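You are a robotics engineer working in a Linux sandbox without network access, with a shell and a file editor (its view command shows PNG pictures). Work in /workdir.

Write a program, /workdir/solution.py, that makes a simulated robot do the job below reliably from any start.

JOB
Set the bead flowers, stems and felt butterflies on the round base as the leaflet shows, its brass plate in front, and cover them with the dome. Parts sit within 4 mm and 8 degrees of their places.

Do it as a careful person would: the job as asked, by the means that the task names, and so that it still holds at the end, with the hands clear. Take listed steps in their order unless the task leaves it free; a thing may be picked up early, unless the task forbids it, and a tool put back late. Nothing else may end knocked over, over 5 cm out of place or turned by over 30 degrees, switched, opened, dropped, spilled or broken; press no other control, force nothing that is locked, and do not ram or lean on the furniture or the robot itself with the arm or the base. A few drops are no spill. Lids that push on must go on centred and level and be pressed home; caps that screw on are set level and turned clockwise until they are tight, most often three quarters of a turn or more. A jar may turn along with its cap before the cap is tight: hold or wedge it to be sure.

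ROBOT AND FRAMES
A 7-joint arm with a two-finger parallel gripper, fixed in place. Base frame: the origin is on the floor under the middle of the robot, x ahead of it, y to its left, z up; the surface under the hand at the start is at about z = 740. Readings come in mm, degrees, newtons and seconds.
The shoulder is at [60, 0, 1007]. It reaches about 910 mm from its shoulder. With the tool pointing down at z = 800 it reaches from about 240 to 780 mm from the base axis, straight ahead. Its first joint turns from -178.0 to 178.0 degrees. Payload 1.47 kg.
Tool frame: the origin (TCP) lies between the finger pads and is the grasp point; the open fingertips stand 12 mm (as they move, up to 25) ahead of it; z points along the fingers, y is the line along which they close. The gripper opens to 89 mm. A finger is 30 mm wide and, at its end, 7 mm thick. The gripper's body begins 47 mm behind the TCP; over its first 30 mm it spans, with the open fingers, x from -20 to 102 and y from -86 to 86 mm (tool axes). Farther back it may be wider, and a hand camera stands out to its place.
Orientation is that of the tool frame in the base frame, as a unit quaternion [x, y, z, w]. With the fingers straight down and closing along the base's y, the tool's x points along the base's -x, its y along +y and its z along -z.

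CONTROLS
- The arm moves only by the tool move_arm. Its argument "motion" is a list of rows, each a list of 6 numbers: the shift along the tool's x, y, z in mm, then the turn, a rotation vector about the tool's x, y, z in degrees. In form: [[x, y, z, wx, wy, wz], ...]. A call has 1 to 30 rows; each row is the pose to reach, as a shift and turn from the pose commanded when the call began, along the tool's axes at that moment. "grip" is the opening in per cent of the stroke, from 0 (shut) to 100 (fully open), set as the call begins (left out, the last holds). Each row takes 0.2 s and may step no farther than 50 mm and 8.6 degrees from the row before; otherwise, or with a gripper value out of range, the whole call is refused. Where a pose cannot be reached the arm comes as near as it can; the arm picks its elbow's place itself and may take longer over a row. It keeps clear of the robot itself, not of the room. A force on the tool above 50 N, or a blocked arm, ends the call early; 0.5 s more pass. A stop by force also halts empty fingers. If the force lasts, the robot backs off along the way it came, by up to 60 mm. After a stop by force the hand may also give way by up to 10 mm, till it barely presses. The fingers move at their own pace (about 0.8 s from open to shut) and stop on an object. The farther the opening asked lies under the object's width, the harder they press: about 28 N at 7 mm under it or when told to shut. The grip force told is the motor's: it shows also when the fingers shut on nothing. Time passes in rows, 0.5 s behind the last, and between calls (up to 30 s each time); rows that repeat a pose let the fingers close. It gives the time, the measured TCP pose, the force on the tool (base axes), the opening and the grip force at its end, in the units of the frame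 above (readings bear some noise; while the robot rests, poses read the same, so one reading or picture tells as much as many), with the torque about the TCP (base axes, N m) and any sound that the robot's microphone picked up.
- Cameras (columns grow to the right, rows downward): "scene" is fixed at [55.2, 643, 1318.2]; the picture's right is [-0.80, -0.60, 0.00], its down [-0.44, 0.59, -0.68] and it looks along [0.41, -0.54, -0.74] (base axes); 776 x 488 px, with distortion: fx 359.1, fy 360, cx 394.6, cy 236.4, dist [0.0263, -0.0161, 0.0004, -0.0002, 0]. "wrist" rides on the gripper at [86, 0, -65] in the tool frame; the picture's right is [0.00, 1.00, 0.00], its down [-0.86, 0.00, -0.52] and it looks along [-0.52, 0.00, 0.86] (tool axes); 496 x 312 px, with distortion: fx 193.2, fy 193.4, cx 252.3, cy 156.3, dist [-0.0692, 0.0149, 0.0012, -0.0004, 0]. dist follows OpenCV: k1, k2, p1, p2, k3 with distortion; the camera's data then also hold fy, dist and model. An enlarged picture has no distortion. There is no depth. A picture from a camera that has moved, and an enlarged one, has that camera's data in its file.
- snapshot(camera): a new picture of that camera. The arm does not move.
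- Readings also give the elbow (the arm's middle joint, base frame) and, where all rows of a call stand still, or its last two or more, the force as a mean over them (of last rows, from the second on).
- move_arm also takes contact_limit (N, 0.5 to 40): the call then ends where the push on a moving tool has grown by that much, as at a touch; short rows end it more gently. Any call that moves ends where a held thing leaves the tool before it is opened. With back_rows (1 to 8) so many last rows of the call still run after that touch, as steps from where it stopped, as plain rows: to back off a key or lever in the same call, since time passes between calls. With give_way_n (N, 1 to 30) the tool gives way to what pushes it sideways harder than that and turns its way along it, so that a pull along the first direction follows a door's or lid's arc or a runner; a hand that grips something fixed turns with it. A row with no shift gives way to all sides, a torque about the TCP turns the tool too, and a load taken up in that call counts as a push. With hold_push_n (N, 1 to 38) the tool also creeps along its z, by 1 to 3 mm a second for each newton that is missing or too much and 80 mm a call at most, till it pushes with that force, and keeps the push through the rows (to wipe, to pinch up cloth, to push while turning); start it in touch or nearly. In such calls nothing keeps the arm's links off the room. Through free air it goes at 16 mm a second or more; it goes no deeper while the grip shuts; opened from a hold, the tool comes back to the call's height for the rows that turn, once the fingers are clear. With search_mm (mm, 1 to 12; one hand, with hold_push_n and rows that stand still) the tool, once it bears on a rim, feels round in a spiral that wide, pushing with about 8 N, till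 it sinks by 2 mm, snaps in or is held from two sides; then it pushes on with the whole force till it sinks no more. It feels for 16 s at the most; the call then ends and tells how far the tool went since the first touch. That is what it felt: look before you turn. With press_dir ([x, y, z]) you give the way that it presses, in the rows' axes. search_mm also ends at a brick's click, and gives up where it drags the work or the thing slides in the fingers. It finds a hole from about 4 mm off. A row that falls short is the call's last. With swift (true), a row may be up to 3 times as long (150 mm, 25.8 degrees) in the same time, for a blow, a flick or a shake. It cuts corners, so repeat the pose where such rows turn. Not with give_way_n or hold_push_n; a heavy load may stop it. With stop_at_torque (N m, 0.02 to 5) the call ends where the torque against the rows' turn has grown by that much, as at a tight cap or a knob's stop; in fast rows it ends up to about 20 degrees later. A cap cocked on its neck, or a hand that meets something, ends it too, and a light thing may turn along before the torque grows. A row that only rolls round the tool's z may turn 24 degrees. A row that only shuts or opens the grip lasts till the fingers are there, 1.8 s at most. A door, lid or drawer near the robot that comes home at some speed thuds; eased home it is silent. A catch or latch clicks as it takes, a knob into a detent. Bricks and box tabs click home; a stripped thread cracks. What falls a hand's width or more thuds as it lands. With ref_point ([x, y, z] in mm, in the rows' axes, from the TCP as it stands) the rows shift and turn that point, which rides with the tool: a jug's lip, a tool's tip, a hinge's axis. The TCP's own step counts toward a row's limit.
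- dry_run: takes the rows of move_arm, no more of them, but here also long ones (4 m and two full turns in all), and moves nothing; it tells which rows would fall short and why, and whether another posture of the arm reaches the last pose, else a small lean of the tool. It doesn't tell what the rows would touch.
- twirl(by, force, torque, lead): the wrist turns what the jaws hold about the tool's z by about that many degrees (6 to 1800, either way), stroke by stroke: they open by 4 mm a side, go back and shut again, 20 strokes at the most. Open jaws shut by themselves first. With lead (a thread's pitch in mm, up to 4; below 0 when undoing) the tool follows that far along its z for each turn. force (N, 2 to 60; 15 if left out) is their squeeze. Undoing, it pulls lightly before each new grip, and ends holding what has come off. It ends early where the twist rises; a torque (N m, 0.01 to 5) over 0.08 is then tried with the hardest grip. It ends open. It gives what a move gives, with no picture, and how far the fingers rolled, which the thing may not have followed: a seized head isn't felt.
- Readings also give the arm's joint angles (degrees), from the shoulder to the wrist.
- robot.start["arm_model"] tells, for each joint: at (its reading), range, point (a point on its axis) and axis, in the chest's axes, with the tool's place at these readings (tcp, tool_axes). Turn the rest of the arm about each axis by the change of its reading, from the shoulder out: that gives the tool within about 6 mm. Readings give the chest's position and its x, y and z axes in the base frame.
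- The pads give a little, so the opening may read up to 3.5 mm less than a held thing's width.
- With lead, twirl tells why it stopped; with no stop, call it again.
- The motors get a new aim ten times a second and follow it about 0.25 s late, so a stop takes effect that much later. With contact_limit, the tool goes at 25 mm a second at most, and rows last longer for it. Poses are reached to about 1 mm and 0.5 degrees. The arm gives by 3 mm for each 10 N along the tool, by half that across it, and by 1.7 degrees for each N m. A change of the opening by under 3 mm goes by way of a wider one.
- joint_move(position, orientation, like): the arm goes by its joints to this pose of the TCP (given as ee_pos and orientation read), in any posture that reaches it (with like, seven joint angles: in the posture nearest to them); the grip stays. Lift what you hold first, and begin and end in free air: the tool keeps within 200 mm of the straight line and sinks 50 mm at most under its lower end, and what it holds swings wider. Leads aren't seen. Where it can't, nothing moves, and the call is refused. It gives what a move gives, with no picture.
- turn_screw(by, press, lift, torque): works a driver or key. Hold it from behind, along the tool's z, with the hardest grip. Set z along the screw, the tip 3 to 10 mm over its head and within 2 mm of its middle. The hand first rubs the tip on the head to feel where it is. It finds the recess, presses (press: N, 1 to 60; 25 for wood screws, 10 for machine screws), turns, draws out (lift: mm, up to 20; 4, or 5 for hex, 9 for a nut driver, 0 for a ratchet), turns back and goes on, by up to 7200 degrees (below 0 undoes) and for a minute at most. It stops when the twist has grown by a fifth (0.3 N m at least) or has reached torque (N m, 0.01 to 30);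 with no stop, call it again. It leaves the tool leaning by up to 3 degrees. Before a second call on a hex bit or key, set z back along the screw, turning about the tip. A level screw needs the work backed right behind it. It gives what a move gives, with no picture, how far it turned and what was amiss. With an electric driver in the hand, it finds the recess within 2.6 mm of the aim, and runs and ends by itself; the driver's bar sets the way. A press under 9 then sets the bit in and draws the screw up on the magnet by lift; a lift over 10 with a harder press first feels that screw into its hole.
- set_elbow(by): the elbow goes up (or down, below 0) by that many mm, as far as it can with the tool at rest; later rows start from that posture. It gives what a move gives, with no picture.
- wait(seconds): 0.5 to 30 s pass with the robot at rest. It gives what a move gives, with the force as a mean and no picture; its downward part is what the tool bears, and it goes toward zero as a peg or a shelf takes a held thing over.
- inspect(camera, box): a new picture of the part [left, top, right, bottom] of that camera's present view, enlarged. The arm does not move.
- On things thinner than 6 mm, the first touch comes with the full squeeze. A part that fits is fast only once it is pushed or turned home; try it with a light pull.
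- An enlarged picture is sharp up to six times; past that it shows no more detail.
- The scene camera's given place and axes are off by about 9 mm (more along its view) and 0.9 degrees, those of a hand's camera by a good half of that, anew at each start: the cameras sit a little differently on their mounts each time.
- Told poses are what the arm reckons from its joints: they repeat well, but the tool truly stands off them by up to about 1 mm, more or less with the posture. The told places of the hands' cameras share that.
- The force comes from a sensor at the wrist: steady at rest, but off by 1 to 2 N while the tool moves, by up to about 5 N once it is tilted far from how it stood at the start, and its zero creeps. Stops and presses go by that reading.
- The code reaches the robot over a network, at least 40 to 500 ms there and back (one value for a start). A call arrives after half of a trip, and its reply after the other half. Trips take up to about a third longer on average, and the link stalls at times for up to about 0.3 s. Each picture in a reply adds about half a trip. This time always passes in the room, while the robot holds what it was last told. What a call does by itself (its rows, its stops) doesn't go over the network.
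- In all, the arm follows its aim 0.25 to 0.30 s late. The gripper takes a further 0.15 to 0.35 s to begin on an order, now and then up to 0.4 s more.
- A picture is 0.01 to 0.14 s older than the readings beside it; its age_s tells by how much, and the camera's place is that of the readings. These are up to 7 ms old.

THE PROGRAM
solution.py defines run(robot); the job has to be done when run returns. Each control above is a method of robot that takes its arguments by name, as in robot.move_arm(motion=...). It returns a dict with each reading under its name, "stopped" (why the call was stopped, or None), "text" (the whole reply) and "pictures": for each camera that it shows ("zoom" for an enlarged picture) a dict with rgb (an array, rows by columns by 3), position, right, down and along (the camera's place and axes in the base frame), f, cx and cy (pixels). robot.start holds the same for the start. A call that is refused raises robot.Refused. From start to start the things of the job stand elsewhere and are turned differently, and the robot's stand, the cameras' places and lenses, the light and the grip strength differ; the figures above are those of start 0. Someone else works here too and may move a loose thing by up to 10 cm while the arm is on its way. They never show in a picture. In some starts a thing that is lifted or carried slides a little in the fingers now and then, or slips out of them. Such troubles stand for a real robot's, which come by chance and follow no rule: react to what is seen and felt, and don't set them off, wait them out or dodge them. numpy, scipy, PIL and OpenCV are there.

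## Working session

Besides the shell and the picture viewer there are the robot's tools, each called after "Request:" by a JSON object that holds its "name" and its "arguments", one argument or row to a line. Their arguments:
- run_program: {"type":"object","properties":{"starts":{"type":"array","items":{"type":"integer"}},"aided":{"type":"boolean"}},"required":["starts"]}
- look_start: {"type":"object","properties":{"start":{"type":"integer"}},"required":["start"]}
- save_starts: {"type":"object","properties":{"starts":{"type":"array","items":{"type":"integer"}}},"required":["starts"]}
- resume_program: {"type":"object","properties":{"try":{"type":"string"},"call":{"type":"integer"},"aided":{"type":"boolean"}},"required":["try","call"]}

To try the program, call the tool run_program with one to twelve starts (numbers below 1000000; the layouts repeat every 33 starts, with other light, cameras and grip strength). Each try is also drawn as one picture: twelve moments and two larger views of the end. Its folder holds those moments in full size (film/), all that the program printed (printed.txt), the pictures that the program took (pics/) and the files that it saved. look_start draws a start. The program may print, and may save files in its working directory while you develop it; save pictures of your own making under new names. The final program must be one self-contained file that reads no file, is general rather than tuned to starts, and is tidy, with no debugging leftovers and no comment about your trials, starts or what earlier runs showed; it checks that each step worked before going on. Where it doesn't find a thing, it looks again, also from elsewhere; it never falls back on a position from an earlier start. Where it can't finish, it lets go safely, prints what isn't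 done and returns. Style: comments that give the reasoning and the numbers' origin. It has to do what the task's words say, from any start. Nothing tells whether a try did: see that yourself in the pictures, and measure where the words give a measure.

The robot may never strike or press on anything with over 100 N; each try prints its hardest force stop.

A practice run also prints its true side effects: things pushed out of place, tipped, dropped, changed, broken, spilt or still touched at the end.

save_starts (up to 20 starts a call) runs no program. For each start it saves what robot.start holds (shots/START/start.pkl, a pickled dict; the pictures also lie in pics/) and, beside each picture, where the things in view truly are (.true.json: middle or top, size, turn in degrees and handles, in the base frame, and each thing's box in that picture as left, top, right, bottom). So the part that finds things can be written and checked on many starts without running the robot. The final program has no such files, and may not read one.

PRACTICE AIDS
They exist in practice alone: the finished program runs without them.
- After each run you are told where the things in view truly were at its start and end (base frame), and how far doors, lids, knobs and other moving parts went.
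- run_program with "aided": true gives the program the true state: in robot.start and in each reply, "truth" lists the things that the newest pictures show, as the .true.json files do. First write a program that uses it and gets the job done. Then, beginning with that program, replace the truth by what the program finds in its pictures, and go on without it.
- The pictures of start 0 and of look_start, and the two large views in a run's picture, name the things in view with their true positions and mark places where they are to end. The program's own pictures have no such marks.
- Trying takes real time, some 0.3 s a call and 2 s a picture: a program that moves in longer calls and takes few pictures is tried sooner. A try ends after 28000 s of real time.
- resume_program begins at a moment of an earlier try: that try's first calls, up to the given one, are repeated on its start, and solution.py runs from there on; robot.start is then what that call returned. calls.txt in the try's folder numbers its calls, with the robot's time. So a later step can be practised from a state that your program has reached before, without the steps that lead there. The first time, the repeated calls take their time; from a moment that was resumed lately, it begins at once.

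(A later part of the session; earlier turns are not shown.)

```bash
cd /workdir && sed -n 520,1000p final.py
```

```text
    'blue patch': (-161, 13, .24, .6), 'purple patch': (-57, 17, .17, .46), 'orange patch': (51, 12, .42, 2),
    'brass': (39, 14, .48, 2), 'walnut': (21, 9, .13, .6), 'felt': (0, 360, -1, .16)}


def likeness(view, colour):
    """Picture of how much each pixel is of that colour. Only its differences count, 1 being a full step."""
    if colour not in view.maps:
        hue, saturation, value = cv2.split(cv2.cvtColor(view.smooth, cv2.COLOR_RGB2HSV))
        saturation = saturation * value / (value + 5)  # the grain in dark places is no colour
        if colour in ('white', 'black'):
            like = np.log2(value + 5) * (1.5 if colour == 'white' else -1) - 4 * saturation
        else:
            middle, half, least, most = COLOURS[colour]
            margins = (half - np.abs(wrap(hue - middle))) / 8, (saturation - least) / .14, (most - saturation) / .14
            like = np.clip(np.minimum.reduce(margins) + .5, 0, 1)
        view.maps[colour] = like.astype(np.float32)
    return view.maps[colour]


# A shape is a list of convex pieces. band is how far a piece's colour reaches in from its outline, samples
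# how many places of the outline are looked at, and of two pieces that with the nearer anchor hides the other.
# trust weighs its edges in a fit (at 0 it only hides others), and what lies under the height sunk is not seen.
Piece = namedtuple('Piece', 'points colour band samples anchor trust sunk')


def piece(points, colour, band, samples, anchor=None, trust=1.):
    points = np.concatenate(points)
    return Piece(points, colour, band, samples, points.mean(0) if anchor is None else anchor, trust, -np.inf)


def placed(shape, pose, trust):
    return [one._replace(points=pose.at(one.points), anchor=pose.at(one.anchor), trust=trust) for one in shape]


def turned(profile, colour, band, samples, **more):
    """Piece that is round about the z axis, from (radius, height) pairs."""
    return piece([ring(radius, z, 36 if radius > 8 else 20) for radius, z in profile], colour, band, samples, **more)


def flower_shape(colour):
    """Origin at the pin's foot."""
    return [turned([(6, 16), (14.6, 20), (14.6, 25), (8.5, 30), (1.5, 32)], colour, 3, 60),
            turned([(2.3, 0), (2.9, .6), (2.9, 16)], 'brass', 1.5, 50)]


def stem_shape(length, bead):
    """Origin at the foot."""
    return [turned([(2.3, 0), (2.9, .6), (2.9, length - 23)], 'brass', 1.5, 70),
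            turned([(5.2, length - 23), (6.7, length - 20), (6.7, length - 14), (5.7, length - 11.5)], bead, 2, 24,
                   trust=1. if bead == 'green' else .5),
            turned([(2.9, length - 11.5), (2.9, length - .8), (2.1, length)], 'brass', 1.5, 24)]


# Outlines in the wing's plane, which rises by 27 degrees: (out from the body, toward the head).
WINGS = ([(3.5, 3), (5, .5), (10, -.8), (16, -1), (22, .3), (27, 3.5), (31, 9), (33.5, 15), (34, 20), (32.5, 22.8),
          (29, 23.8), (24, 22.8), (17, 19), (10, 13), (5, 7.5)],
         [(3.3, -2), (8, -1), (15, -2), (22, -4), (26, -7.5), (27.8, -12), (27.5, -17), (25, -21), (20, -23),
          (14, -22), (8, -17), (4, -10)])
PATCHES = ([(10.1, 5.6), (13.1, 4.4), (17.6, 4.3), (21.4, 5.2), (23.8, 7.2), (25.5, 10.2), (26.2, 14.5), (25.2, 16.8),
            (22.3, 17.3), (18.7, 16), (14.5, 12.4), (10.9, 8.3)],
           [(8.1, -6.3), (10.5, -5.8), (16.2, -7.2), (19.4, -8.4), (20.8, -11), (20.8, -15), (19.3, -17.6),
            (16.5, -18.3), (13, -16.8), (10, -13.4), (8.2, -9)])


def butterfly_shape(colour):
    """Origin in the socket's mouth, the head toward y."""
    pieces = [turned([(5.7, 0), (6.8, 2), (6.8, 9), (6, 11)], 'brass', 1.5, 40),
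              piece([ring(r, y, 12)[:, [0, 2, 1]] + 17.7 * UP for r, y in ((1.5, -17), (4.7, -9), (4.7, 9), (2.8, 16))],
                    'black', 1.5, 16, trust=.3)]
    for side in (1, -1):
        out, up = vec(side * .891, 0, .454), vec(-side * .454, 0, .891)
        for wing, patch in zip(WINGS, PATCHES):
            wing, patch = (np.array(flat) @ [out, [0, 1, 0]] + 19.65 * UP for flat in (wing, patch))
            pieces += [piece([wing - .6 * up, wing - 3.2 * up], colour, 5, 16, anchor=wing.mean(0), trust=.3),
                       piece([patch], colour + ' patch', 1.5, 20, anchor=wing.mean(0) + .1 * up)]
    return pieces


# The dome is known by its knob; the origin is in the middle of the glass's rim.
KNOB = [turned([(10.5, 140.5), (13.9, 146), (13.9, 157), (12.7, 161)], 'walnut', 3, 60)]
# The board's felt, and the base's rim, brass plate and holes. The first two are less exact marks than the holes.
FELT = [piece([[(x, y, 0) for x in (-362, 362) for y in (-157, 157)]], 'felt', 6, 160)]
RIM = [turned([(98, -30), (100, -28), (100, -10), (98, -8)], 'walnut', 5, 90, anchor=-500 * UP, trust=.03)]
PLATE = [piece([[(x, y, .3) for x in (-18, 18) for y in (-79, -71)]], 'brass', 2, 30, trust=.1)]
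# The leaflet is an A3 card that leans back by 30 degrees; the origin is in the middle of its lower edge.
LEAFLET = [piece([[(x, y, z) for x in (-210, 210) for y, z in ((0, 2), (148, 259))]], 'white', 6, 200)]
HOLE = [turned([(3.1, 0)], 'black', 1.5, 16)]

SEEN = .3  # support from which a thing counts as seen; other things of its colour reach about that
Outline = namedtuple('Outline', 'piece points pixels normals scale')


def outlines(shape, pose, view):
    """The visible outline of each piece: points of the shape, their pixels, outward normals and pixels per mm."""
    found, covers = [], []
    for one in sorted(shape, key=lambda one: norm(pose.at(one.anchor) - view.eye.p)):
        corners = view.project(pose.at(one.points))
        loop = cv2.convexHull(corners.astype(np.float32), returnPoints=False)[:, 0]
        if len(loop) < 3:
            continue
        sides = corners[np.roll(loop, -1)] - corners[loop]
        normals = unit(sides[:, ::-1] * [1, -1])
        if one.trust:
            # Half the samples go by length and half by corner, so that the ends of a thin rod count too.
            lengths = np.linalg.norm(sides, axis=1)
            lengths = lengths / lengths.sum() + 1 / len(loop)
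            along = (np.arange(one.samples) + .5) / one.samples * lengths.sum()
            side = np.searchsorted(np.cumsum(lengths), along)
            share = ((np.cumsum(lengths)[side] - along) / lengths[side])[:, None]
            points = share * one.points[loop[side]] + (1 - share) * one.points[np.roll(loop, -1)[side]]
            world = pose.at(points)
            pixels, scale = view.project(world), view.f[0] / np.maximum(view.depth(world), 1)
            free = view.inside(pixels, 3) & (view.depth(world) > 30) & (points[:, 2] > one.sunk)
            for starts, outward in covers:
                free &= ((pixels[:, None] - starts) * outward).sum(-1).max(1) > .4 * scale
            if free.any():
                found.append(Outline(one, points[free], pixels[free], normals[side][free], scale[free]))
        covers.append((corners[loop], normals))
    return found


def across(line, offsets):
    """Pixels along the outline's normals, at offsets in mm: (points, offsets, 2)."""
    return line.pixels[:, None] + line.normals[:, None] * (line.scale[:, None] * offsets)[..., None]


def supports(shape, pose, view, shifts):
    """Share of the shape's outline, 0 to 1, at which the picture steps from the piece's colour to another.

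    There is one value for each of the (n, 2) shifts of the outline, in pixels.
    """
    total, count = np.zeros(len(shifts)), 0
    for line in outlines(shape, pose, view):
        depths = np.array([-1, -.5, .5, 1]) * max(line.piece.band, 2 / line.scale.mean())
        probes = across(line, depths).reshape(-1, 2) + shifts[:, None]
        values = view.sample(likeness(view, line.piece.colour), probes).reshape(len(shifts), -1, 4)
        total += np.clip(values @ [.5, .5, -.5, -.5], -.3, 1).sum(1)
        count += len(line.points)
    # A shape that is mostly off the picture must not score by the little that shows.
    return total / max(count, .3 * sum(one.samples for one in shape if one.trust))


def support(shape, pose, view):
    return float(supports(shape, pose, view, np.zeros((1, 2)))[0])


def edges(shape, pose, view, reach):
    """Seeks the true outline within reach mm of the shape's: points, their pixels, normals per mm and weights."""
    found = []
    for line in outlines(shape, pose, view):
        pitch = max(.5 / line.scale.mean(), reach / 30)
        band, span = max(int(line.piece.band / pitch), 3), max(int(reach / pitch), 3)
        offsets = np.arange(-span - band, span + band + 1) * pitch
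        probes = across(line, offsets)
        sums = np.cumsum(view.sample(likeness(view, line.piece.colour), probes), axis=1)
        step = np.clip((2 * sums[:, band:-band] - sums[:, :-2 * band] - sums[:, 2 * band:]) / band, 0, 1)
        # The colour's step picks the edge; the steepest change of light places it, without the colour's bias.
        slope = np.linalg.norm(np.gradient(view.sample(view.smooth, probes), axis=1), axis=2)[:, band:-band]
        offsets = offsets[band:-band]
        merit = step ** 2 * (slope + .3 * slope.max(1, keepdims=True)) * np.exp(-.5 * (offsets / offsets[-1]) ** 2)
        best = merit.argmax(1)
        near = merit ** 3 * (np.abs(np.arange(len(offsets)) - best[:, None]) <= 2)
        offset = near @ offsets / (near.sum(1) + 1e-12)
        weight = np.clip(2 * step[np.arange(len(best)), best] - .3, 0, 1) * line.piece.trust
        found.append((line.points, line.pixels + line.normals * (offset * line.scale)[:, None],
                      line.normals / line.scale[:, None], weight))
    return [np.concatenate(column) for column in zip(*found)]


def fit(shape, pose, views, slack, reach=4., frame=None):
    """The pose near the given one at which the shape's outline lies on the edges in the views.

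    slack is the doubt in the given pose: three shifts and three turns in frame (by default the base
    frame's axes at the shape's origin). The search narrows from reach mm to 1.
    """
    frame = frame or Pose(pose.p, np.eye(3))
    local, slack = frame.inverse() @ pose, np.maximum(vec(slack), 1e-3)

    def moved(x):
        return frame @ Pose(x[:3], rot(x[3:6])) @ local

    x = np.zeros(7)  # the last is by how much blur and thresholds swell the outline
    prior = np.diag(1 / vec(slack, .2) ** 2)
    for width in np.geomspace(reach, 1, 3 + int(2 * np.log2(reach))):
        seen = [(view, *columns) for view in views if (columns := edges(shape, moved(x), view, width))]
        if not seen:
            break

        def misfit(y):
            place = moved(y)
            return np.concatenate([((view.project(place.at(points)) - pixels) * normals).sum(1) + y[6]
                                   for view, points, pixels, normals, _ in seen])

        errors = misfit(x)
        slopes = np.stack([(misfit(x + .01 * unit_step) - errors) / .01 for unit_step in np.eye(7)], 1)
        trust, change = np.concatenate([weights for *_, weights in seen]), np.zeros(7)
        for _ in range(6):
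            # Neighbouring edges err alike, so each counts as if it were good to 0.6 mm only.
            weights = trust / (1 + ((errors + slopes @ change) / (.3 * width)) ** 2) / .6 ** 2
            change = -np.linalg.solve(slopes.T * weights @ slopes + prior, slopes.T @ (weights * errors) + prior @ x)
        x = x + change
    return Pose(moved(x).p, trued(moved(x).R))


def best_shift(shape, pose, view, half):
    """(support, pose) after the best level shift by up to half mm."""
    moves, middle = grid(0, half, max(half / 6, 1)).reshape(-1, 3), pose.at(shape[0].points.mean(0))
    scores = supports(shape, pose, view, view.project(middle + moves) - view.project(middle))
    return scores.max(), pose.shifted(moves[scores.argmax()])


def triangulate(points, poses, views):
    """The one pose that shows the points in each view where that view's own pose shows them."""
    def moved(x):
        return Pose(poses[0].p + x[:3], rot(x[3:]) @ poses[0].R)

    def misfit(x):
        # The weak pull toward the first pose settles a round part's turn about its own axis.
        return np.concatenate([x / 30] + [(view.project(moved(x).at(points)) - view.project(pose.at(points))).ravel()
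                                          for pose, view in zip(poses, views)])

    return moved(least_squares(misfit, np.zeros(6)).x)


# ---------------------------------------------------------------------------------- the things of the job

STEM_LENGTHS = dict(short=51.5, medium=75.5, long=99.5)
SOCKET_DEPTH = 11.
UPRIGHT = np.eye(3)

# The ways in which a fallen part can rest, as turns from upright: the faces of its hull that hold its middle.
FALLEN = dict(flower=[(56, 0, 0), (90, 0, 0), (180, 0, 0)], stem=[(87, 0, 0)], dome=[],
              butterfly=[(59, 0, 0), (-61, 0, 0), (0, 52, 0), (0, -52, 0), (180, 0, 0)])


class Part:
    """A thing to be set. Its colour is centred on the point spot and covers about radius mm round it."""

    def __init__(self, name, kind, shape, colour, spot, radius, stem=None):
        self.name, self.kind, self.shape, self.colour, self.stem = name, kind, shape, colour, stem
        self.spot, self.radius = spot * UP, radius
        self.points = np.concatenate([one.points for one in shape])
        self.has_pin = kind in ('flower', 'stem')
        self.pose = None  # where it was last seen
        self.failed = []  # the tool's poses at grips that came to nothing
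        self.pushed = []  # from where and which way it has been pushed
        self.tries, self.done = 0, False
        # Points on its surface, at most some 12 mm apart, and boxes round it: both for keeping clear.
        if kind == 'dome':
            glass = [(91, z) for z in range(0, 101, 12)] + [(86, 112), (76, 122), (64, 129), (50, 133), (35, 135)]
            self.body = np.concatenate([self.points[::3]] + [ring(r, z, 48) for r, z in glass])
        else:
            self.body = np.concatenate([self.points[::2]] + [ring(2.9, z, 4) for z in np.arange(0, spot, 6)])
        clouds = [self.body] if kind == 'dome' else [one.points for one in shape]
        self.boxes = np.array([(cloud.min(0), cloud.max(0)) for cloud in clouds])

    def __str__(self):
        return 'the dome' if self.kind == 'dome' else f'the {self.name} {self.kind}'

    def shape_at(self, pose):
        """A pin that stands may have its foot hidden in a hole."""
        if self.has_pin and pose.tilt < 25:
            return [one._replace(sunk=HOLE_DEPTH + .5) for one in self.shape]
        return self.shape

    def support(self, pose, view):
        return support(self.shape_at(pose), pose, view)

    def fit(self, pose, views, shift, tilt, reach=4.):
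        """Fits about the spot. Of the turns, that about the own axis is only told for a butterfly."""
        spin = tilt * (self.kind == 'butterfly')
        if self.kind in ('dome', 'flower') and pose.tilt < 15:
            # These right themselves, and their round heads tell no tilt.
            pose, tilt = Pose(pose.at(self.spot) - self.spot, UPRIGHT), 0
        frame = Pose(pose.at(self.spot), pose.R)
        return fit(self.shape_at(pose), pose, views, (shift, shift, shift, tilt, tilt, spin), reach, frame)

    def align(self, pose, view, half, yaws):
        """(support, pose) after the best of these turns about the vertical and level shifts by up to half mm."""
        if self.kind != 'butterfly' and not 15 < pose.tilt < 165:
            yaws = [0]
        spot, shape = pose.at(self.spot), self.shape_at(pose)
        return max((best_shift(shape, pose.turned(rz(yaw), spot), view, half) for yaw in yaws), key=first)

    def settle(self, pose, view):
        """(support, pose) after a fit to one view, which keeps the spot's height since it cannot tell distance."""
        tilt = 3 * (self.kind != 'dome')
        pose = fit(self.shape_at(pose), pose, [view], (4, 4, 0, tilt, tilt, 8), 4, Pose(pose.at(self.spot), UPRIGHT))
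        return self.support(pose, view), pose


def leaflet_parts():
    """The parts in the order of the leaflet's steps 2 to 7."""
    flowers = [Part(name, 'flower', flower_shape(name), name, 25, 14) for name in ('red', 'yellow', 'pink')]
    stems = [Part(name, 'stem', stem_shape(length, bead), bead, length - 17, 6)
             for (name, length), bead in zip(STEM_LENGTHS.items(), ('green', 'white', 'black'))]
    butterflies = [Part(name, 'butterfly', butterfly_shape(name), name, 26, 24, stem)
                   for name, stem in zip(('orange', 'blue', 'purple'), stems)]
    return flowers + stems + butterflies + [Part('dome', 'dome', KNOB, 'walnut', 152, 13)]


def find_board(view, base):
    """Pose of the felt, with y pointing away from the robot: the best of all rectangles near the base."""
    step, best = 5, (0, None)
    points = grid(vec(base.p[:2], BOARD_Z), 650, step)
    pixels = view.project(points)
    felt = (view.sample(likeness(view, 'felt'), pixels) - .5) * view.inside(pixels)
    around, out = grid(0, 420, step), bearing(base.p - SHOULDER)
    for yaw in np.arange(out - 180, out, 3):
        beyond = (np.abs(around @ rz(yaw))[..., :2] - FELT[0].points.max(0)[:2]).max(-1)
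        border = -np.sign(beyond) * (np.abs(beyond) < 25)
        score = cv2.filter2D(felt.astype(np.float32), -1, border / np.abs(border).sum())
        cell = np.unravel_index(score.argmax(), score.shape)
        if score[cell] > best[0]:
            best = score[cell], Pose(points[cell], rz(yaw))
    return best[1] and fit(FELT, best[1], [view], (20, 20, 0, 0, 0, 4), reach=16)


def find_leaflet(view, board):
    """Pose of the leaflet, which stands on the table close behind the board; None if it is not clearly seen."""
    guesses = [board @ Pose(vec(x, y, -BOARD_THICKNESS), rz(yaw))
               for x, y, yaw in product(range(-120, 121, 12), range(170, 221, 7), (-4, 0, 4))]
    pose = max(guesses, key=lambda guess: support(LEAFLET, guess, view))
    pose = fit(LEAFLET, pose, [view], (10, 10, 0, 0, 0, 3), reach=8)
    return pose if support(LEAFLET, pose, view) > 1.5 * SEEN else None


def blobs(view, part, centre, half, room):
    """Points at centre's height, behind which the picture shows a patch of the part's colour and size."""
    step, radius = 2, part.radius
    points = grid(centre, half, step)
    pixels = view.project(points)
    seen = view.inside(pixels) & (view.depth(points) > 40) & room.on_table(points)
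    like = cv2.filter2D(view.sample(likeness(view, part.colour), pixels), -1, disc(step, radius))
    # A patch stands out from both sides in every direction, which a mere edge does not.
    beside = [np.roll(like, cells, (0, 1)) for cells in np.rint(ring((2 * radius + 3) / step, n=8)[:, :2]).astype(int)]
    score = (like - np.sort(beside, axis=0)[4:7].mean(0)) * seen
    # Black and white patches are many, so more of them are followed up.
    return [points[cell] for cell in peaks(score, radius // step + 3, 12 if part.kind == 'stem' else 4, .06)]


def resting(part, axes, eye, point, room):
    """The poses with these axes in which the part rests on something, its spot on the line from eye through point."""
    def at(height):
        return Pose(eye + (point - eye) * (height + lift[2] - eye[2]) / (point[2] - eye[2]) - lift, axes)

    lift, fallen = axes @ part.spot, axes[2, 2] < .99
    for floor in (room.base.p[2], room.felt):
        if fallen:
            height = floor - (part.points @ axes[2]).min()
        elif floor > room.felt:
            height = floor - HOLE_DEPTH * part.has_pin - LEDGE_DROP * (part.kind == 'dome')
        else:
            height = floor + PEG_HEIGHT * (part.kind == 'butterfly')
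        if norm((at(height).at(part.spot) - room.base.p)[:2]) < 90:
            break
    # What has fallen may also have come to lie on a rack or on another part.
    raised = [at(height + up) for up in (16, 32) if fallen]
    return [at(height)] + [pose for pose in raised if room.bears(pose.at(part.spot))]


def search(part, views, centre, half, room):
    """Poses, standing or fallen, in which the views seem to show the part: (support, pose), best first."""
    stances = [UPRIGHT] + [rot(turn) for turn in FALLEN[part.kind]]
    yaws, guesses = range(0, 360, 6 if part.kind == 'stem' else 12), []
    for view in views:
        for blob in blobs(view, part, vec(centre[:2], room.felt + .7 * part.spot[2]), half, room):
            guesses += [(*part.align(pose, view, .6 * part.radius, yaws), view)
                        for axes in stances for pose in resting(part, axes, view.eye.p, blob, room)]
    found = [part.settle(pose, view) for _, pose, view in ranked(guesses)[:10]]
    # From above, a fallen part may look much like a standing one; standing is the likelier.
    return ranked((score * (1 if pose.tilt < 15 else .9), pose) for score, pose in found)


def rethink(part, pose, views, room):
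    """Of all the ways in which the part may lie with its spot about where the pose has it, the best borne out.

    One view often fits two stances, such as a flower's from above and below. Several views also tell the
    height, and so rule out the stances that would reach into the floor.
    """
    def merit(pose, half):
        seen = np.mean([best_shift(part.shape_at(pose), pose, view, half)[0] for view in views])
        if part.kind == 'flower':
            # A pin may be hard to see in front of the head; but the head has to fit in every view.
            seen = (seen + min(best_shift(part.shape[:1], pose, view, half)[0] for view in views)) / 2
        return seen - max(room.sunk(part, pose) - 2 - half, 0) / 10

    spot, stances = pose.at(part.spot), []
    for turn in [(0, 0, 0)] + FALLEN[part.kind]:
        yaws = range(0, 360 if turn[0] % 180 or part.kind == 'butterfly' else 1, 6 if part.kind == 'stem' else 12)
        stances.append([Pose(spot - axes @ part.spot, axes) for axes in (rz(yaw) @ rot(turn) for yaw in yaws)])
    if part.kind == 'butterfly':
        # Its socket may have been matched, and yet not its turn about that.
        stances.append([pose @ Pose(0 * UP, rz(spin)) for spin in range(0, 360, 12)])
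    elif part.kind == 'stem':
        # The bare rod looks the same end for end, and a black bead is much like a shadow.
        stances.append([pose.turned(rz(180), pose.at((part.spot - 6 * UP) / 2))])
    guesses = ranked(best for poses in stances for best in ranked((merit(guess, 3), guess) for guess in poses)[:2])
    fits = [part.fit(part.fit(guess, views, 5, 8, 8), views, 2, 3) for _, guess in guesses[:6]]
    return ranked([(merit(pose, 0) + .04, pose)] + [(merit(other, 0), other) for other in fits])[0][1]


# ---------------------------------------------------------------------------------- clearance

def hand_boxes(opening):
    """The hand's half at y > 0 as boxes (low corner, high corner) in the tool frame.

    The task gives the fingers and the first 30 mm of the body; the rib on a finger's back, the second box,
    and the rest are read off the pictures.
    """
    tip, side = fingertip(opening), opening / 2
    return np.array([[(-15, side, tip - 42), (15, side + 8, tip)],
                     [(-6, side, tip - 42), (6, side + 15.5, tip - 7.5)],
                     [(-19, side - 6, -47), (19, side + 35, tip - 42)],
                     [(-21, 0, -80), (21, side + 42, -46)],
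                     [(21, 0, -85), (105, 20, -44)],
                     [(-45, 0, -100), (60, 58, -80)],
                     [(-80, 0, -290), (60, 58, -100)]])


def finger_shape(opening):
    """The fingers in the tool frame, as pieces that hide whatever else is in the picture."""
    return [piece([np.array(list(product(*box.T))) * [1, side, 1]], 'black', 0, 0, anchor=MOUNT.p, trust=0)
            for box in hand_boxes(opening)[:3] for side in (1, -1)]


def way_out(tool):
    """The steepest direction along which the fingers pass what is between them."""
    return unit(UP - tool.R[2, 1] * tool.R[:, 1])


def gap(boxes, points):
    """Least distance from the points to the boxes; below 0 inside."""
    beyond = np.maximum(boxes[:, :1] - points, points - boxes[:, 1:])
    return float((np.linalg.norm(np.maximum(beyond, 0), axis=2) + np.minimum(beyond.max(2), 0)).min(initial=99))


def hand_gap(tool, opening, points):
    points = tool.inverse().at(points[np.linalg.norm(points - tool.p, axis=1) < 320])
    points[:, 1] = np.abs(points[:, 1])
    return gap(hand_boxes(opening), points)


def hand_face(*openings):
    """Points on those faces of the hand's boxes that look toward the fingertips, at each of these openings."""
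    boxes = np.concatenate([hand_boxes(opening) for opening in openings])
    shares = np.array(list(product(np.linspace(0, 1, 5), (0, 1), [1])))
    half = (boxes[:, :1] + shares * (boxes[:, 1:] - boxes[:, :1])).reshape(-1, 3)
    return np.r_[half, half * [1, -1, 1]]


# In the board's frame, measured in pictures. The pegs hold a butterfly's mouth 14 mm over the felt.
PEGS = np.array([(x, y, z) for x, y in ((-175, 105), (-230, 0), (-290, 105)) for z in (5, 12, 19, 25)], float)
PEG_HEIGHT, RACK_HEIGHT, BOARD_THICKNESS = 14., 16., 10.


class Room:
    """Tells how far the hand, and what it holds, stays from the other things as they were last seen."""

    def __init__(self, board, leaflet, base, others):
        self.from_board, self.base, self.felt = board.inverse(), base, base.p[2] - (BASE_Z - BOARD_Z)
        # A leaflet that was not seen may stand anywhere from 6 mm behind the board, and up to 110 mm aside.
        self.half_leaflet = 217 if leaflet else 320
        leaflet = leaflet or board @ Pose(vec(0, 171, -BOARD_THICKNESS), UPRIGHT)
        # Its face, and the prop that comes down from the top to 193 mm behind the lower edge.
        card = [(x, y, z) for x in np.linspace(-self.half_leaflet, self.half_leaflet, 27) for z in range(0, 271, 18)
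                for y in (.56 * z - 4, 193 - .17 * z)]
        self.from_leaflet = leaflet.inverse()
        self.points = np.concatenate([leaflet.at(card), board.at(PEGS)]
                                     + [part.pose.at(part.body) for part in others if part.pose])

    def on_table(self, points):
        """Tells the points over the board or the table round it, but not those on the leaflet with its pictures."""
        x, y, _ = np.moveaxis(self.from_board.at(points), -1, 0)
        aside, behind, _ = np.moveaxis(self.from_leaflet.at(points), -1, 0)
        return (np.abs(x) < 520) & (np.abs(y) < 290) & ((behind < 20) | (np.abs(aside) > self.half_leaflet + 20))

    def floor(self, points):
        """Height of what lies under the points: the base's platform or ledge, a rack, the table or the felt."""
        radius = np.linalg.norm((points - self.base.p)[:, :2], axis=1)
        x, y, _ = self.from_board.at(points).T
```

```bash
cd /workdir && sed -n 1000,1420p final.py
```

```text
        x, y, _ = self.from_board.at(points).T
        rack = (np.abs(y + 95) < 12.5) & ((np.abs(x + 205) < 67.5) | (np.abs(x - 215) < 77.5))
        places = [radius < 87, radius < 102, rack, (np.abs(x) > 372) | (np.abs(y) > 167)]
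        heights = [self.base.p[2], self.base.p[2] - LEDGE_DROP, self.felt + RACK_HEIGHT, self.felt - BOARD_THICKNESS]
        return np.select(places, heights, self.felt)

    def headroom(self, points):
        return float((points[:, 2] - self.floor(points)).min())

    def sunk(self, part, pose):
        """How far the part would reach into the floor. Racks and edges are left out, since a pin may be in or by them."""
        points = pose.at(part.body)
        lowest = points[points[:, 2].argmin()]
        in_hole = part.has_pin and any(norm((lowest - self.base.at(hole))[:2]) < 8 for hole in HOLES.values())
        return self.floor(lowest + ring(16)).min() - HOLE_DEPTH * (in_hole and pose.tilt < 25) - lowest[2]

    def bears(self, spot):
        """Whether something that stands up from the felt lies close under the spot."""
        around = spot + np.r_[ring(10), ring(25)]
        tops = np.r_[self.points, np.c_[around[:, :2], self.floor(around)]]
        below = spot[2] - tops[:, 2]
        return bool(((np.linalg.norm((tops - spot)[:, :2], axis=1) < 26) & (0 < below) & (below < 25)
                     & (tops[:, 2] > self.felt + 5)).any())

    def open_round(self, spot):
        """How far from the spot, up to 100 mm, nothing stands and the floor stays level."""
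        level = self.floor(spot[None])[0]
        uneven = [radius for radius in range(10, 100, 10) if (self.floor(spot + ring(radius, n=48)) != level).any()]
        return min(np.linalg.norm((self.points - spot)[:, :2], axis=1).min(), *uneven, 100)

    def hand_headroom(self, tool, *openings):
        return self.headroom(tool.at(hand_face(*openings)))

    def hand_gap(self, tool, opening):
        return hand_gap(tool, opening, self.points)

    def part_gap(self, part, pose):
        return gap(part.boxes, pose.inverse().at(self.points[np.linalg.norm(self.points - pose.p, axis=1) < 230]))

    def hides(self, eye, point):
        """Whether something stands in the line of sight, other than right by the point."""
        sight = unit(eye - point)
        along = (self.points - point) @ sight
        aside = np.linalg.norm(np.cross(self.points - point, sight), axis=1)
        return bool(((along > 10) & (along < norm(eye - point)) & (aside < 12)).any())

    def price(self, tool, opening, rise, shut=None, short=0.):
        """Price of working at a pose that the hand comes down to from rise mm above; infinite if it cannot.

        The fingers shut there to the width shut, and the hand may stay short mm above the pose.
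        """
        lacking = max(.8 - self.hand_headroom(tool, opening, shut or opening), 0)
        price = np.inf if lacking > short else max(strain(tool), strain(tool.shifted(rise * UP)))
        if price == np.inf:
            return price
        least = min(self.hand_gap(tool.shifted(up * way_out(tool)), opening) for up in (lacking, 20, 45, 80))
        # Room to spare counts up to 15 mm.
        return price + 12 / min(least, 15) + lacking / 5 if least >= 1 else np.inf


# ---------------------------------------------------------------------------------- grips

class Hold(namedtuple('Hold', 'point width depth offset lean spins axes', defaults=[UPRIGHT])):
    """A way to hold a part.

    It tells where the pads touch the part (its own frame), how wide it is there, how far the fingertips reach
    past that point, where on the pad's width that lies, the lean that suits best, the turns about the part's
    axis in which it can be held so (None: any), and the axes of the piece that is held, if not the part's own.
    """

    @property
    def opening(self):
        """How wide the fingers come in; narrowly at a bare rod or a wing, which are only taken where room is short."""
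        return self.width + (16 if self.width > 10 else 9)

    @property
    def least(self):
        """Under this opening the part is gone, since the pads give by 3.5 mm at the most."""
        return max(self.width - 5, EMPTY)


def holds_of(part):
    """The first is the one by which the part is set; the others only serve to fetch it when it has fallen."""
    if part.kind == 'butterfly':
        # By the fore wings' tips, near the pads' front edge so that they pass the long stem; the lean lets the
        # camera see the socket from behind. Then by the hind wings' tips, along either wing, by the socket,
        # and flat by the wing that stands up when the butterfly lies on its side.
        return [Hold(vec(0, 19.5, 32), 61.5, 7.5, -7, 22, (90, 270)), Hold(vec(0, -13, 30.5), 50.5, 5, 0, 0, (90, 270)),
                *(Hold(vec(x, .4, 29), 46.8, 9, 0, 0, (0, 180)) for x in (22.5, -22.5)),
                Hold(5.5 * UP, 13.6, 4, 0, 0, (0, 90, 180, 270)),
                *(Hold(vec(side * 23, 10, 29.2), 4, 6, 0, 0, (90, 270), rot([0, side * 63, 0])) for side in (1, -1))]
    if part.kind == 'stem':
        # By the bead, or anywhere along the rod so that the pads stay off the bead.
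        return [Hold(part.spot, 13.4, 5, 0, 0, None),
                *(Hold(z * UP, 5.8, 3, 0, 0, None) for z in np.arange(part.spot[2] - 23, 5, -25))]
    # At a lean, a flower's head leaves its pin in view.
    return [Hold(22.5 * UP, 30.8, 4.7, 0, 12, None) if part.kind == 'flower' else Hold(151 * UP, 28, 8, 0, 0, None)]


# A grip: its price so far, the hold, the tool's pose in the part's frame, and the tool's lean against the part.
Grip = namedtuple('Grip', 'price hold tool lean')
# Leaning back, the hand has room down to -60 degrees; leaning forward, its camera soon meets the floor.
LEANS = np.arange(-60, 37, 6)


def grips_of(part, pose):
    """The grips for a part at that pose, the most ordinary first.

    The closing line is about level, except at a butterfly, which may lie askew to all of its holds.
    """
    found, standing = [], pose.tilt < 15
    for rank, hold in enumerate(holds_of(part)):
        level = bearing(pose.R[2]) if 15 < pose.tilt < 165 else -pose.yaw
        for spin in hold.spins or level + np.arange(0, 360, 15):
            axes = pose.R @ hold.axes @ tool_axes(spin)
            if abs(axes[2, 1]) > (.7 if hold.spins else .3):
                continue
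            # Near the pad's corner a part can be reached at a slant, though it lies on the floor.
            pads = [(hold.offset, hold.depth), (6, hold.depth), (-6, hold.depth), (10.5, 3), (-10.5, 3)]
            for lean, (offset, depth) in product(hold.lean % 6 * standing + LEANS, pads[:1 if standing else 5]):
                own = wrap(lean - tool_lean(axes))
                turn = hold.axes @ tool_axes(spin, own)
                tool = Pose(hold.point - turn @ vec(offset, 0, fingertip(hold.width) - depth), turn)
                price = abs(lean - hold.lean * standing) / 30 + abs(offset - hold.offset) / 8 + 5 * abs(axes[2, 1])
                price += 3 * (standing and hold.spins is not None and spin != 90) + 2 * (part.has_pin and rank > 0)
                found.append(Grip(price, hold, tool, own))
    return sorted(found, key=first)


def laid(part, tool, held, opening):
    """(price, axes) of the stance in which the held part is best put down, after a change of the hand's lean.

    A butterfly and the dome stand; a pin would topple, so it is laid on its side. Where the hand reaches
    lower than the part, the part has to fall the rest.
    """
    wanted, face, options = FALLEN[part.kind][0][0] if part.has_pin else 0, hand_face(opening), []
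    for lean in np.arange(-60, 31, 2):
        hand = Pose(tool.p, tool_axes(tool_yaw(tool.R), lean))
        pose = hand @ held
        fall = max(pose.at(part.body)[:, 2].min() - hand.at(face)[:, 2].min(), 0)
        options.append((abs(pose.tilt - wanted) / 6 + fall / 5, pose))
    price, pose = min(options, key=first)
    # The hand tilts aside as well to make a part stand straight, unless that takes it past its greatest lean.
    stands = pose.tilt < 20 and not part.has_pin and tool_lean(rz(pose.yaw) @ held.R.T) > -64
    return price, rz(pose.yaw) if stands else pose.R


# ---------------------------------------------------------------------------------- the job

TRIES = 7  # for each part
DEAREST = 14  # the price of a grip that leaves the hand about 1 mm of room


def overhead(point, yaw, lean=0.):
    """A pose from which all is seen and nothing touched: the fingertips pass 20 mm over the leaflet."""
    return drawn_in(Pose(vec(point[:2], 1050), tool_axes(yaw, lean)))


class Job:
    def __init__(self, robot):
        self.robot, self.arm = robot, Arm(robot)
        self.parts = leaflet_parts()
        self.base = self.board = self.leaflet = None
        self.load = self.hold = self.held = None  # the part in the fingers, by which hold, and its pose in the tool frame
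        self.skew = np.zeros(3)  # what has to be added to that pose as a single picture gives it

    # ------------------------------------------------------------------------------ finding the base and the board

    def base_guesses(self, views):
        """Places of brown discs within reach, those first that several views agree on."""
        discs = [found for view in views for found in brown_discs(view) if 300 < norm(found[1][:2]) < 850]
        return sorted((point for _, point in ranked(discs)),
                      key=lambda point: -sum(score for score, other in discs if norm(other - point) < 70))

    def find_base(self):
        """Goes over the likeliest discs until one has the base's holes; else turns about and looks anew."""
        arm, tried = self.arm, []
        views = [View(picture) for picture in self.robot.start['pictures'].values()]
        arm.move(arm.pose.raised_to(max(arm.pose.p[2], 1050)), opening=OPEN)
        for azimuth in (45, 0, -45, 90, -90, None):
            for guess in [point for point in self.base_guesses(views) if all(norm(point - p) > 70 for p in tried)][:2]:
                tried.append(guess)
                arm.by_joints(overhead(guess - 30 * heading(outward(guess)), outward(guess) - 45, -10))
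                for _, point in brown_discs(arm.snapshot())[:2]:
                    match = match_holes(arm.zoom(point, 100), point, 25)
                    if match:
                        self.base = match[0]
                        return
            if azimuth is not None:
                arm.by_joints(overhead(SHOULDER + 450 * heading(azimuth), azimuth - 45))
                views = [arm.snapshot()]
        raise Trouble('the base is nowhere to be seen')

    def calibrate(self):
        """Sees the holes from five sides, all of them above the dome's knob, and corrects the camera's mount."""
        arm, sightings = self.arm, []
        for roll, lean, height, back in ((-145, 20, 150, 100), (-75, -20, 160, -20), (140, -10, 170, 0),
                                         (70, 15, 160, 60), (0, 0, 160, -40)):
            yaw = outward(self.base.p) - 180 - roll
            arm.move(drawn_in(Pose(self.base.p + height * UP - back * heading(yaw), tool_axes(yaw, lean))))
            view = arm.zoom(self.base.p, 85)
            match = match_holes(view, self.base.p, 25)
            if match:
                self.base = match[0]
                sightings += [(view, name, view.project(point)) for name, point in match[1].items()]
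        if len(sightings) < 15:
            raise Trouble("the base's holes cannot be made out")
        mount_error, base, misfit = calibrate(sightings, self.base)
        if misfit > .3:
            raise Trouble('the views of the base do not agree')
        arm.mount_error, self.base = mount_error, base

    def balance_white(self):
        """The felt round the base is grey; the less red part of what lies there leaves out wood and parts."""
        view = self.arm.snapshot()
        colours = view.sample(view.smooth, view.project(self.base.at(ring(125, -30, 120)))[None])[0] + 1
        redness = colours[:, 0] / colours[:, 2]
        grey = np.median(colours[(redness <= np.percentile(redness, 70)) & (colours.min(1) > 15)], axis=0)
        self.arm.gains = self.arm.gains * grey.mean() / grey

    def find_board(self):
        out = outward(self.base.p)
        self.arm.move(overhead(self.base.p + 20 * heading(out), out + 180, -8), opening=2)
        self.balance_white()
        view = self.arm.snapshot()
        board = find_board(view, self.base)
        if not board or support(FELT, board, view) < .35:
            raise Trouble('the board cannot be made out')
        self.board = board
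        self.arm.move(overhead(board.at([0, 70, 0]), board.yaw + 270, -20))
        self.leaflet = find_leaflet(self.arm.snapshot(), board)

    def base_marks(self):
        """The base's exact marks, which are the free holes and the flowers that are set, and the parts that hide them."""
        marks, to_base = [], self.base.inverse()
        for part in self.parts:
            if part.done and part.kind == 'flower':
                marks += placed(part.shape[:1], to_base @ self.place_of(part), 1)
            elif part.done:
                marks += placed(part.shape, to_base @ part.pose, 0)
            elif part.has_pin:
                marks += placed(HOLE, Pose(HOLES[part.name], UPRIGHT), 1)
        return marks

    def screens(self):
        """The fingers and the loose parts, which may hide the base's marks too, in the base's frame."""
        arm, to_base = self.arm, self.base.inverse()
        screens = placed(finger_shape(arm.opening), to_base @ arm.pose, 0)
        for part in self.parts:
            if part.pose and not part.done:
                screens += placed(part.shape, to_base @ (arm.pose @ self.held if part is self.load else part.pose), 0)
        return screens

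    def move_base(self, pose):
        """Takes the base's new pose; what is set on it has gone along."""
        for part in self.parts:
            if part.done:
                part.pose = pose @ self.base.inverse() @ part.pose
        self.base = pose

    def track_base(self, moved=False):
        """Follows the base by a few mm, looking from where the hand is, and tells the support of its marks.

        With few marks in view a fit wanders by a mm or two. So unless the base is known to have moved,
        the new pose is taken only if it matches clearly better.
        """
        view, slack = self.arm.zoom(self.base.p, 95), 4 if moved else 2
        marks = self.base_marks() + self.screens()
        pose = fit(RIM + PLATE + marks, self.base, [view], (slack, slack, 0, 0, 0, slack), 2 * slack)
        before, after = support(marks, self.base, view), support(marks, pose, view)
        if after > max(before + .1 * (not moved), SEEN):
            self.move_base(pose)
        return max(before, after)

    def refind_base(self):
        """Finds a base that may have been moved from above: its rim gives the middle, its marks the turn."""
        for roll in (0, 60, -60):
            self.look_down(self.base.p, outward(self.base.p) + 180 + roll, -15)
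            found = []
            for point in [self.base.p] + [point for _, point in brown_discs(self.arm.snapshot())[:2]]:
                view, marks = self.arm.zoom(point, 125), PLATE + self.base_marks()
                rim = fit([RIM[0]._replace(trust=1)], Pose(vec(point[:2], self.base.p[2]), UPRIGHT), [view],
                          (15, 15, 0, 0, 0, 0), 16)
                found += [best_shift(marks, Pose(rim.p, rz(yaw)), view, 6) for yaw in range(0, 360, 2)]
                found.append((support(marks, self.base, view) + .1, self.base))
            score, pose = max(found, key=first)
            if score > SEEN:
                moved = pose is not self.base
                self.move_base(pose)
                if self.track_base(moved) > SEEN:
                    return
        raise Trouble('the base is not seen')

    def base_stayed(self):
        """Tells whether the base is seen where it was; if not, it is found anew."""
        stayed = self.track_base() > SEEN
        if not stayed:
            self.refind_base()
        return stayed

    # ------------------------------------------------------------------------------ moving about

    def room(self, *without):
        others = [part for part in self.parts if part not in (*without, self.load)]
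        return Room(self.board, self.leaflet, self.base, others)

    def clearance(self, room, tool, opening):
        gaps = [room.hand_gap(tool, opening), room.hand_headroom(tool, opening)]
        if self.load:
            pose = tool @ self.held
            gaps += [room.part_gap(self.load, pose), room.headroom(pose.at(self.load.body))]
        return min(gaps)

    def unfold(self):
        """Takes the arm by its joints into its usual posture, high over the table.

        Some joints go first and then the rest, in the order that keeps the hand clearest of everything.
        The two joints that roll the upper arm go together, and so do the two that roll the hand.
        """
        arm, room, ways = self.arm, self.room(), []
        arm.go(drawn_in(arm.pose.raised_to(1050)), speed=100)
        usual = vec(outward(arm.pose.p), 0, 0, 100, 0, 80, 0)
        for shoulder, upper, elbow, hand, wrist in product((0, 1), repeat=5):
            stops = [arm.joints, np.where([shoulder, upper, shoulder, elbow, hand, wrist, hand], usual, arm.joints), usual]
            legs = [np.linspace(a, b, int(np.abs(b - a).max() / 8) + 2)[1:] for a, b in zip(stops, stops[1:])]
            gaps = [self.clearance(room, arm.pose_at(joints), arm.opening) for joints in np.concatenate(legs)]
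            ways.append((min(*gaps, 60) + np.minimum(gaps, 60).mean() - len(gaps) / 4, legs))
        # A joint move is refused if the tool would swing far off the straight line, so it goes in steps of 30 degrees.
        for leg in ranked(ways)[0][1]:
            for joints in leg[::-4][::-1]:
                arm.by_joints(arm.pose_at(joints), joints)
        arm.stuck = False

    def travel(self, goal, opening=None):
        """Up, across and down; across at the least height that leaves 15 mm to everything.

        A load rises only on the way, so that it would not fall far.
        """
        arm, room = self.arm, self.room()
        widths = (opening or arm.opening, arm.opening)
        arm.raise_elbow()
        if arm.stuck or arm.cramped() and not self.load:
            self.unfold()

        def least(poses):
            return min(self.clearance(room, pose, width) for pose in poses for width in widths)

        def clear(start, end, wanted):
            return all(least([pose]) > wanted for rows in arm.way(start, end, 100, 50) for pose in rows)

        if norm(goal.p - arm.pose.p) < 120 and clear(arm.pose, goal, np.clip(least([arm.pose, goal]) - 1, 2, 15)):
            return arm.move(goal, opening=opening)
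        for height in np.arange(arm.pose.p[2] if self.load else max(arm.pose.p[2], goal.p[2]), 1150, 6 if self.load else 12):
            start, end = drawn_in(arm.pose.raised_to(height)), drawn_in(goal.raised_to(max(height, goal.p[2])))
            if clear(start, end, 15):
                break
        else:
            raise Trouble('there is no clear way')
        for stop in (start, end, goal):
            if not arm.near(stop, 1):
                arm.move(stop, opening=opening if stop is end else None)
        if opening and abs(opening - arm.opening) > 3:
            arm.grip(opening)

    def look_down(self, point, yaw, lean, opening=None):
        """Goes high over the point; higher still with a load that hangs far down."""
        pose, room = overhead(point, yaw, lean), self.room()
        while self.clearance(room, pose, OPEN) < 15 and pose.p[2] < 1130:
            pose = drawn_in(pose.shifted(10 * UP))
        self.travel(pose, opening)

    def effort(self, tool):
        """A small price on turning the wrist from where it is, and a larger one near a pose that the arm has missed."""
        missed = any(norm((tool.p - old.p)[:2]) < 40 and norm(rotvec(tool.R.T @ old.R)) < 25 for old in self.arm.missed)
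        return abs(posture(tool).roll - self.arm.joints[6]) / 400 + 3 * missed

    # ------------------------------------------------------------------------------ finding the parts

    def close_up(self, part, pose, margin):
        """Enlarged picture of the part at that pose, with margin mm all round."""
        points = pose.at(part.points)
        sight = unit(points.mean(0) - (self.arm.pose @ MOUNT).p)
        middle = (points.min(0) + points.max(0)) / 2
        return self.arm.zoom(middle, np.linalg.norm(np.cross(points - middle, sight), axis=1).max() + margin)

    def taken(self, part, pose):
        """Whether another part is known to be there, of which this is only a likeness."""
        middle = pose.at(np.outer([.6, 1], part.spot))
        # The glass is seen through, and butterflies, which may lie on one another, differ clearly in colour.
        others = [other for other in self.parts if other not in (part, self.load) and other.pose
                  and other.kind != 'dome' and not other.kind == part.kind == 'butterfly']
        return any(gap(other.boxes, other.pose.inverse().at(middle)) < 1 for other in others)

    def scans(self):
        """Yields sets of enlarged pictures of the board and the table round it, each set from another place above."""
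        for x, turn in ((0, 0), (-220, 25), (220, -25), (0, 70), (0, -70)):
            # Shut fingers hide the least.
            self.look_down(self.board.at([x, 55, 0]), self.board.yaw + 270 + turn, 0, 2)
            columns = (-250, 0, 250) if x == 0 else (.3 * x, 1.5 * x)
            yield [self.arm.zoom(self.board.at([u, v, z]), 130) for u in columns for v, z in ((-80, 30), (80, 60))]

    def survey(self):
        """Learns where all parts stand, so that the hand can keep clear of them."""
        for views in self.scans():
            room = self.room()
            found = [(score, pose, part) for part in self.parts if not part.pose
                     for score, pose in search(part, views, self.board.p, 520, room)]
            # The surest first: a weaker find in the same place is a likeness in colour only.
            for score, pose, part in ranked(found):
                if score > 1.3 * SEEN and not part.pose and not self.taken(part, pose):
                    part.pose = pose
            if all(part.pose for part in self.parts):
                return

    def vantages(self, part, opening):
        """Two poses round the part, from which the camera sees it below the fingertips.

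        They are some 70 degrees apart; more for a flower, whose round head tells its tilt only from opposite sides.
        """
        apart = 130 if part.kind == 'flower' else 70
        room, others, spot, options = self.room(), self.room(part), part.pose.at(part.spot), []
```

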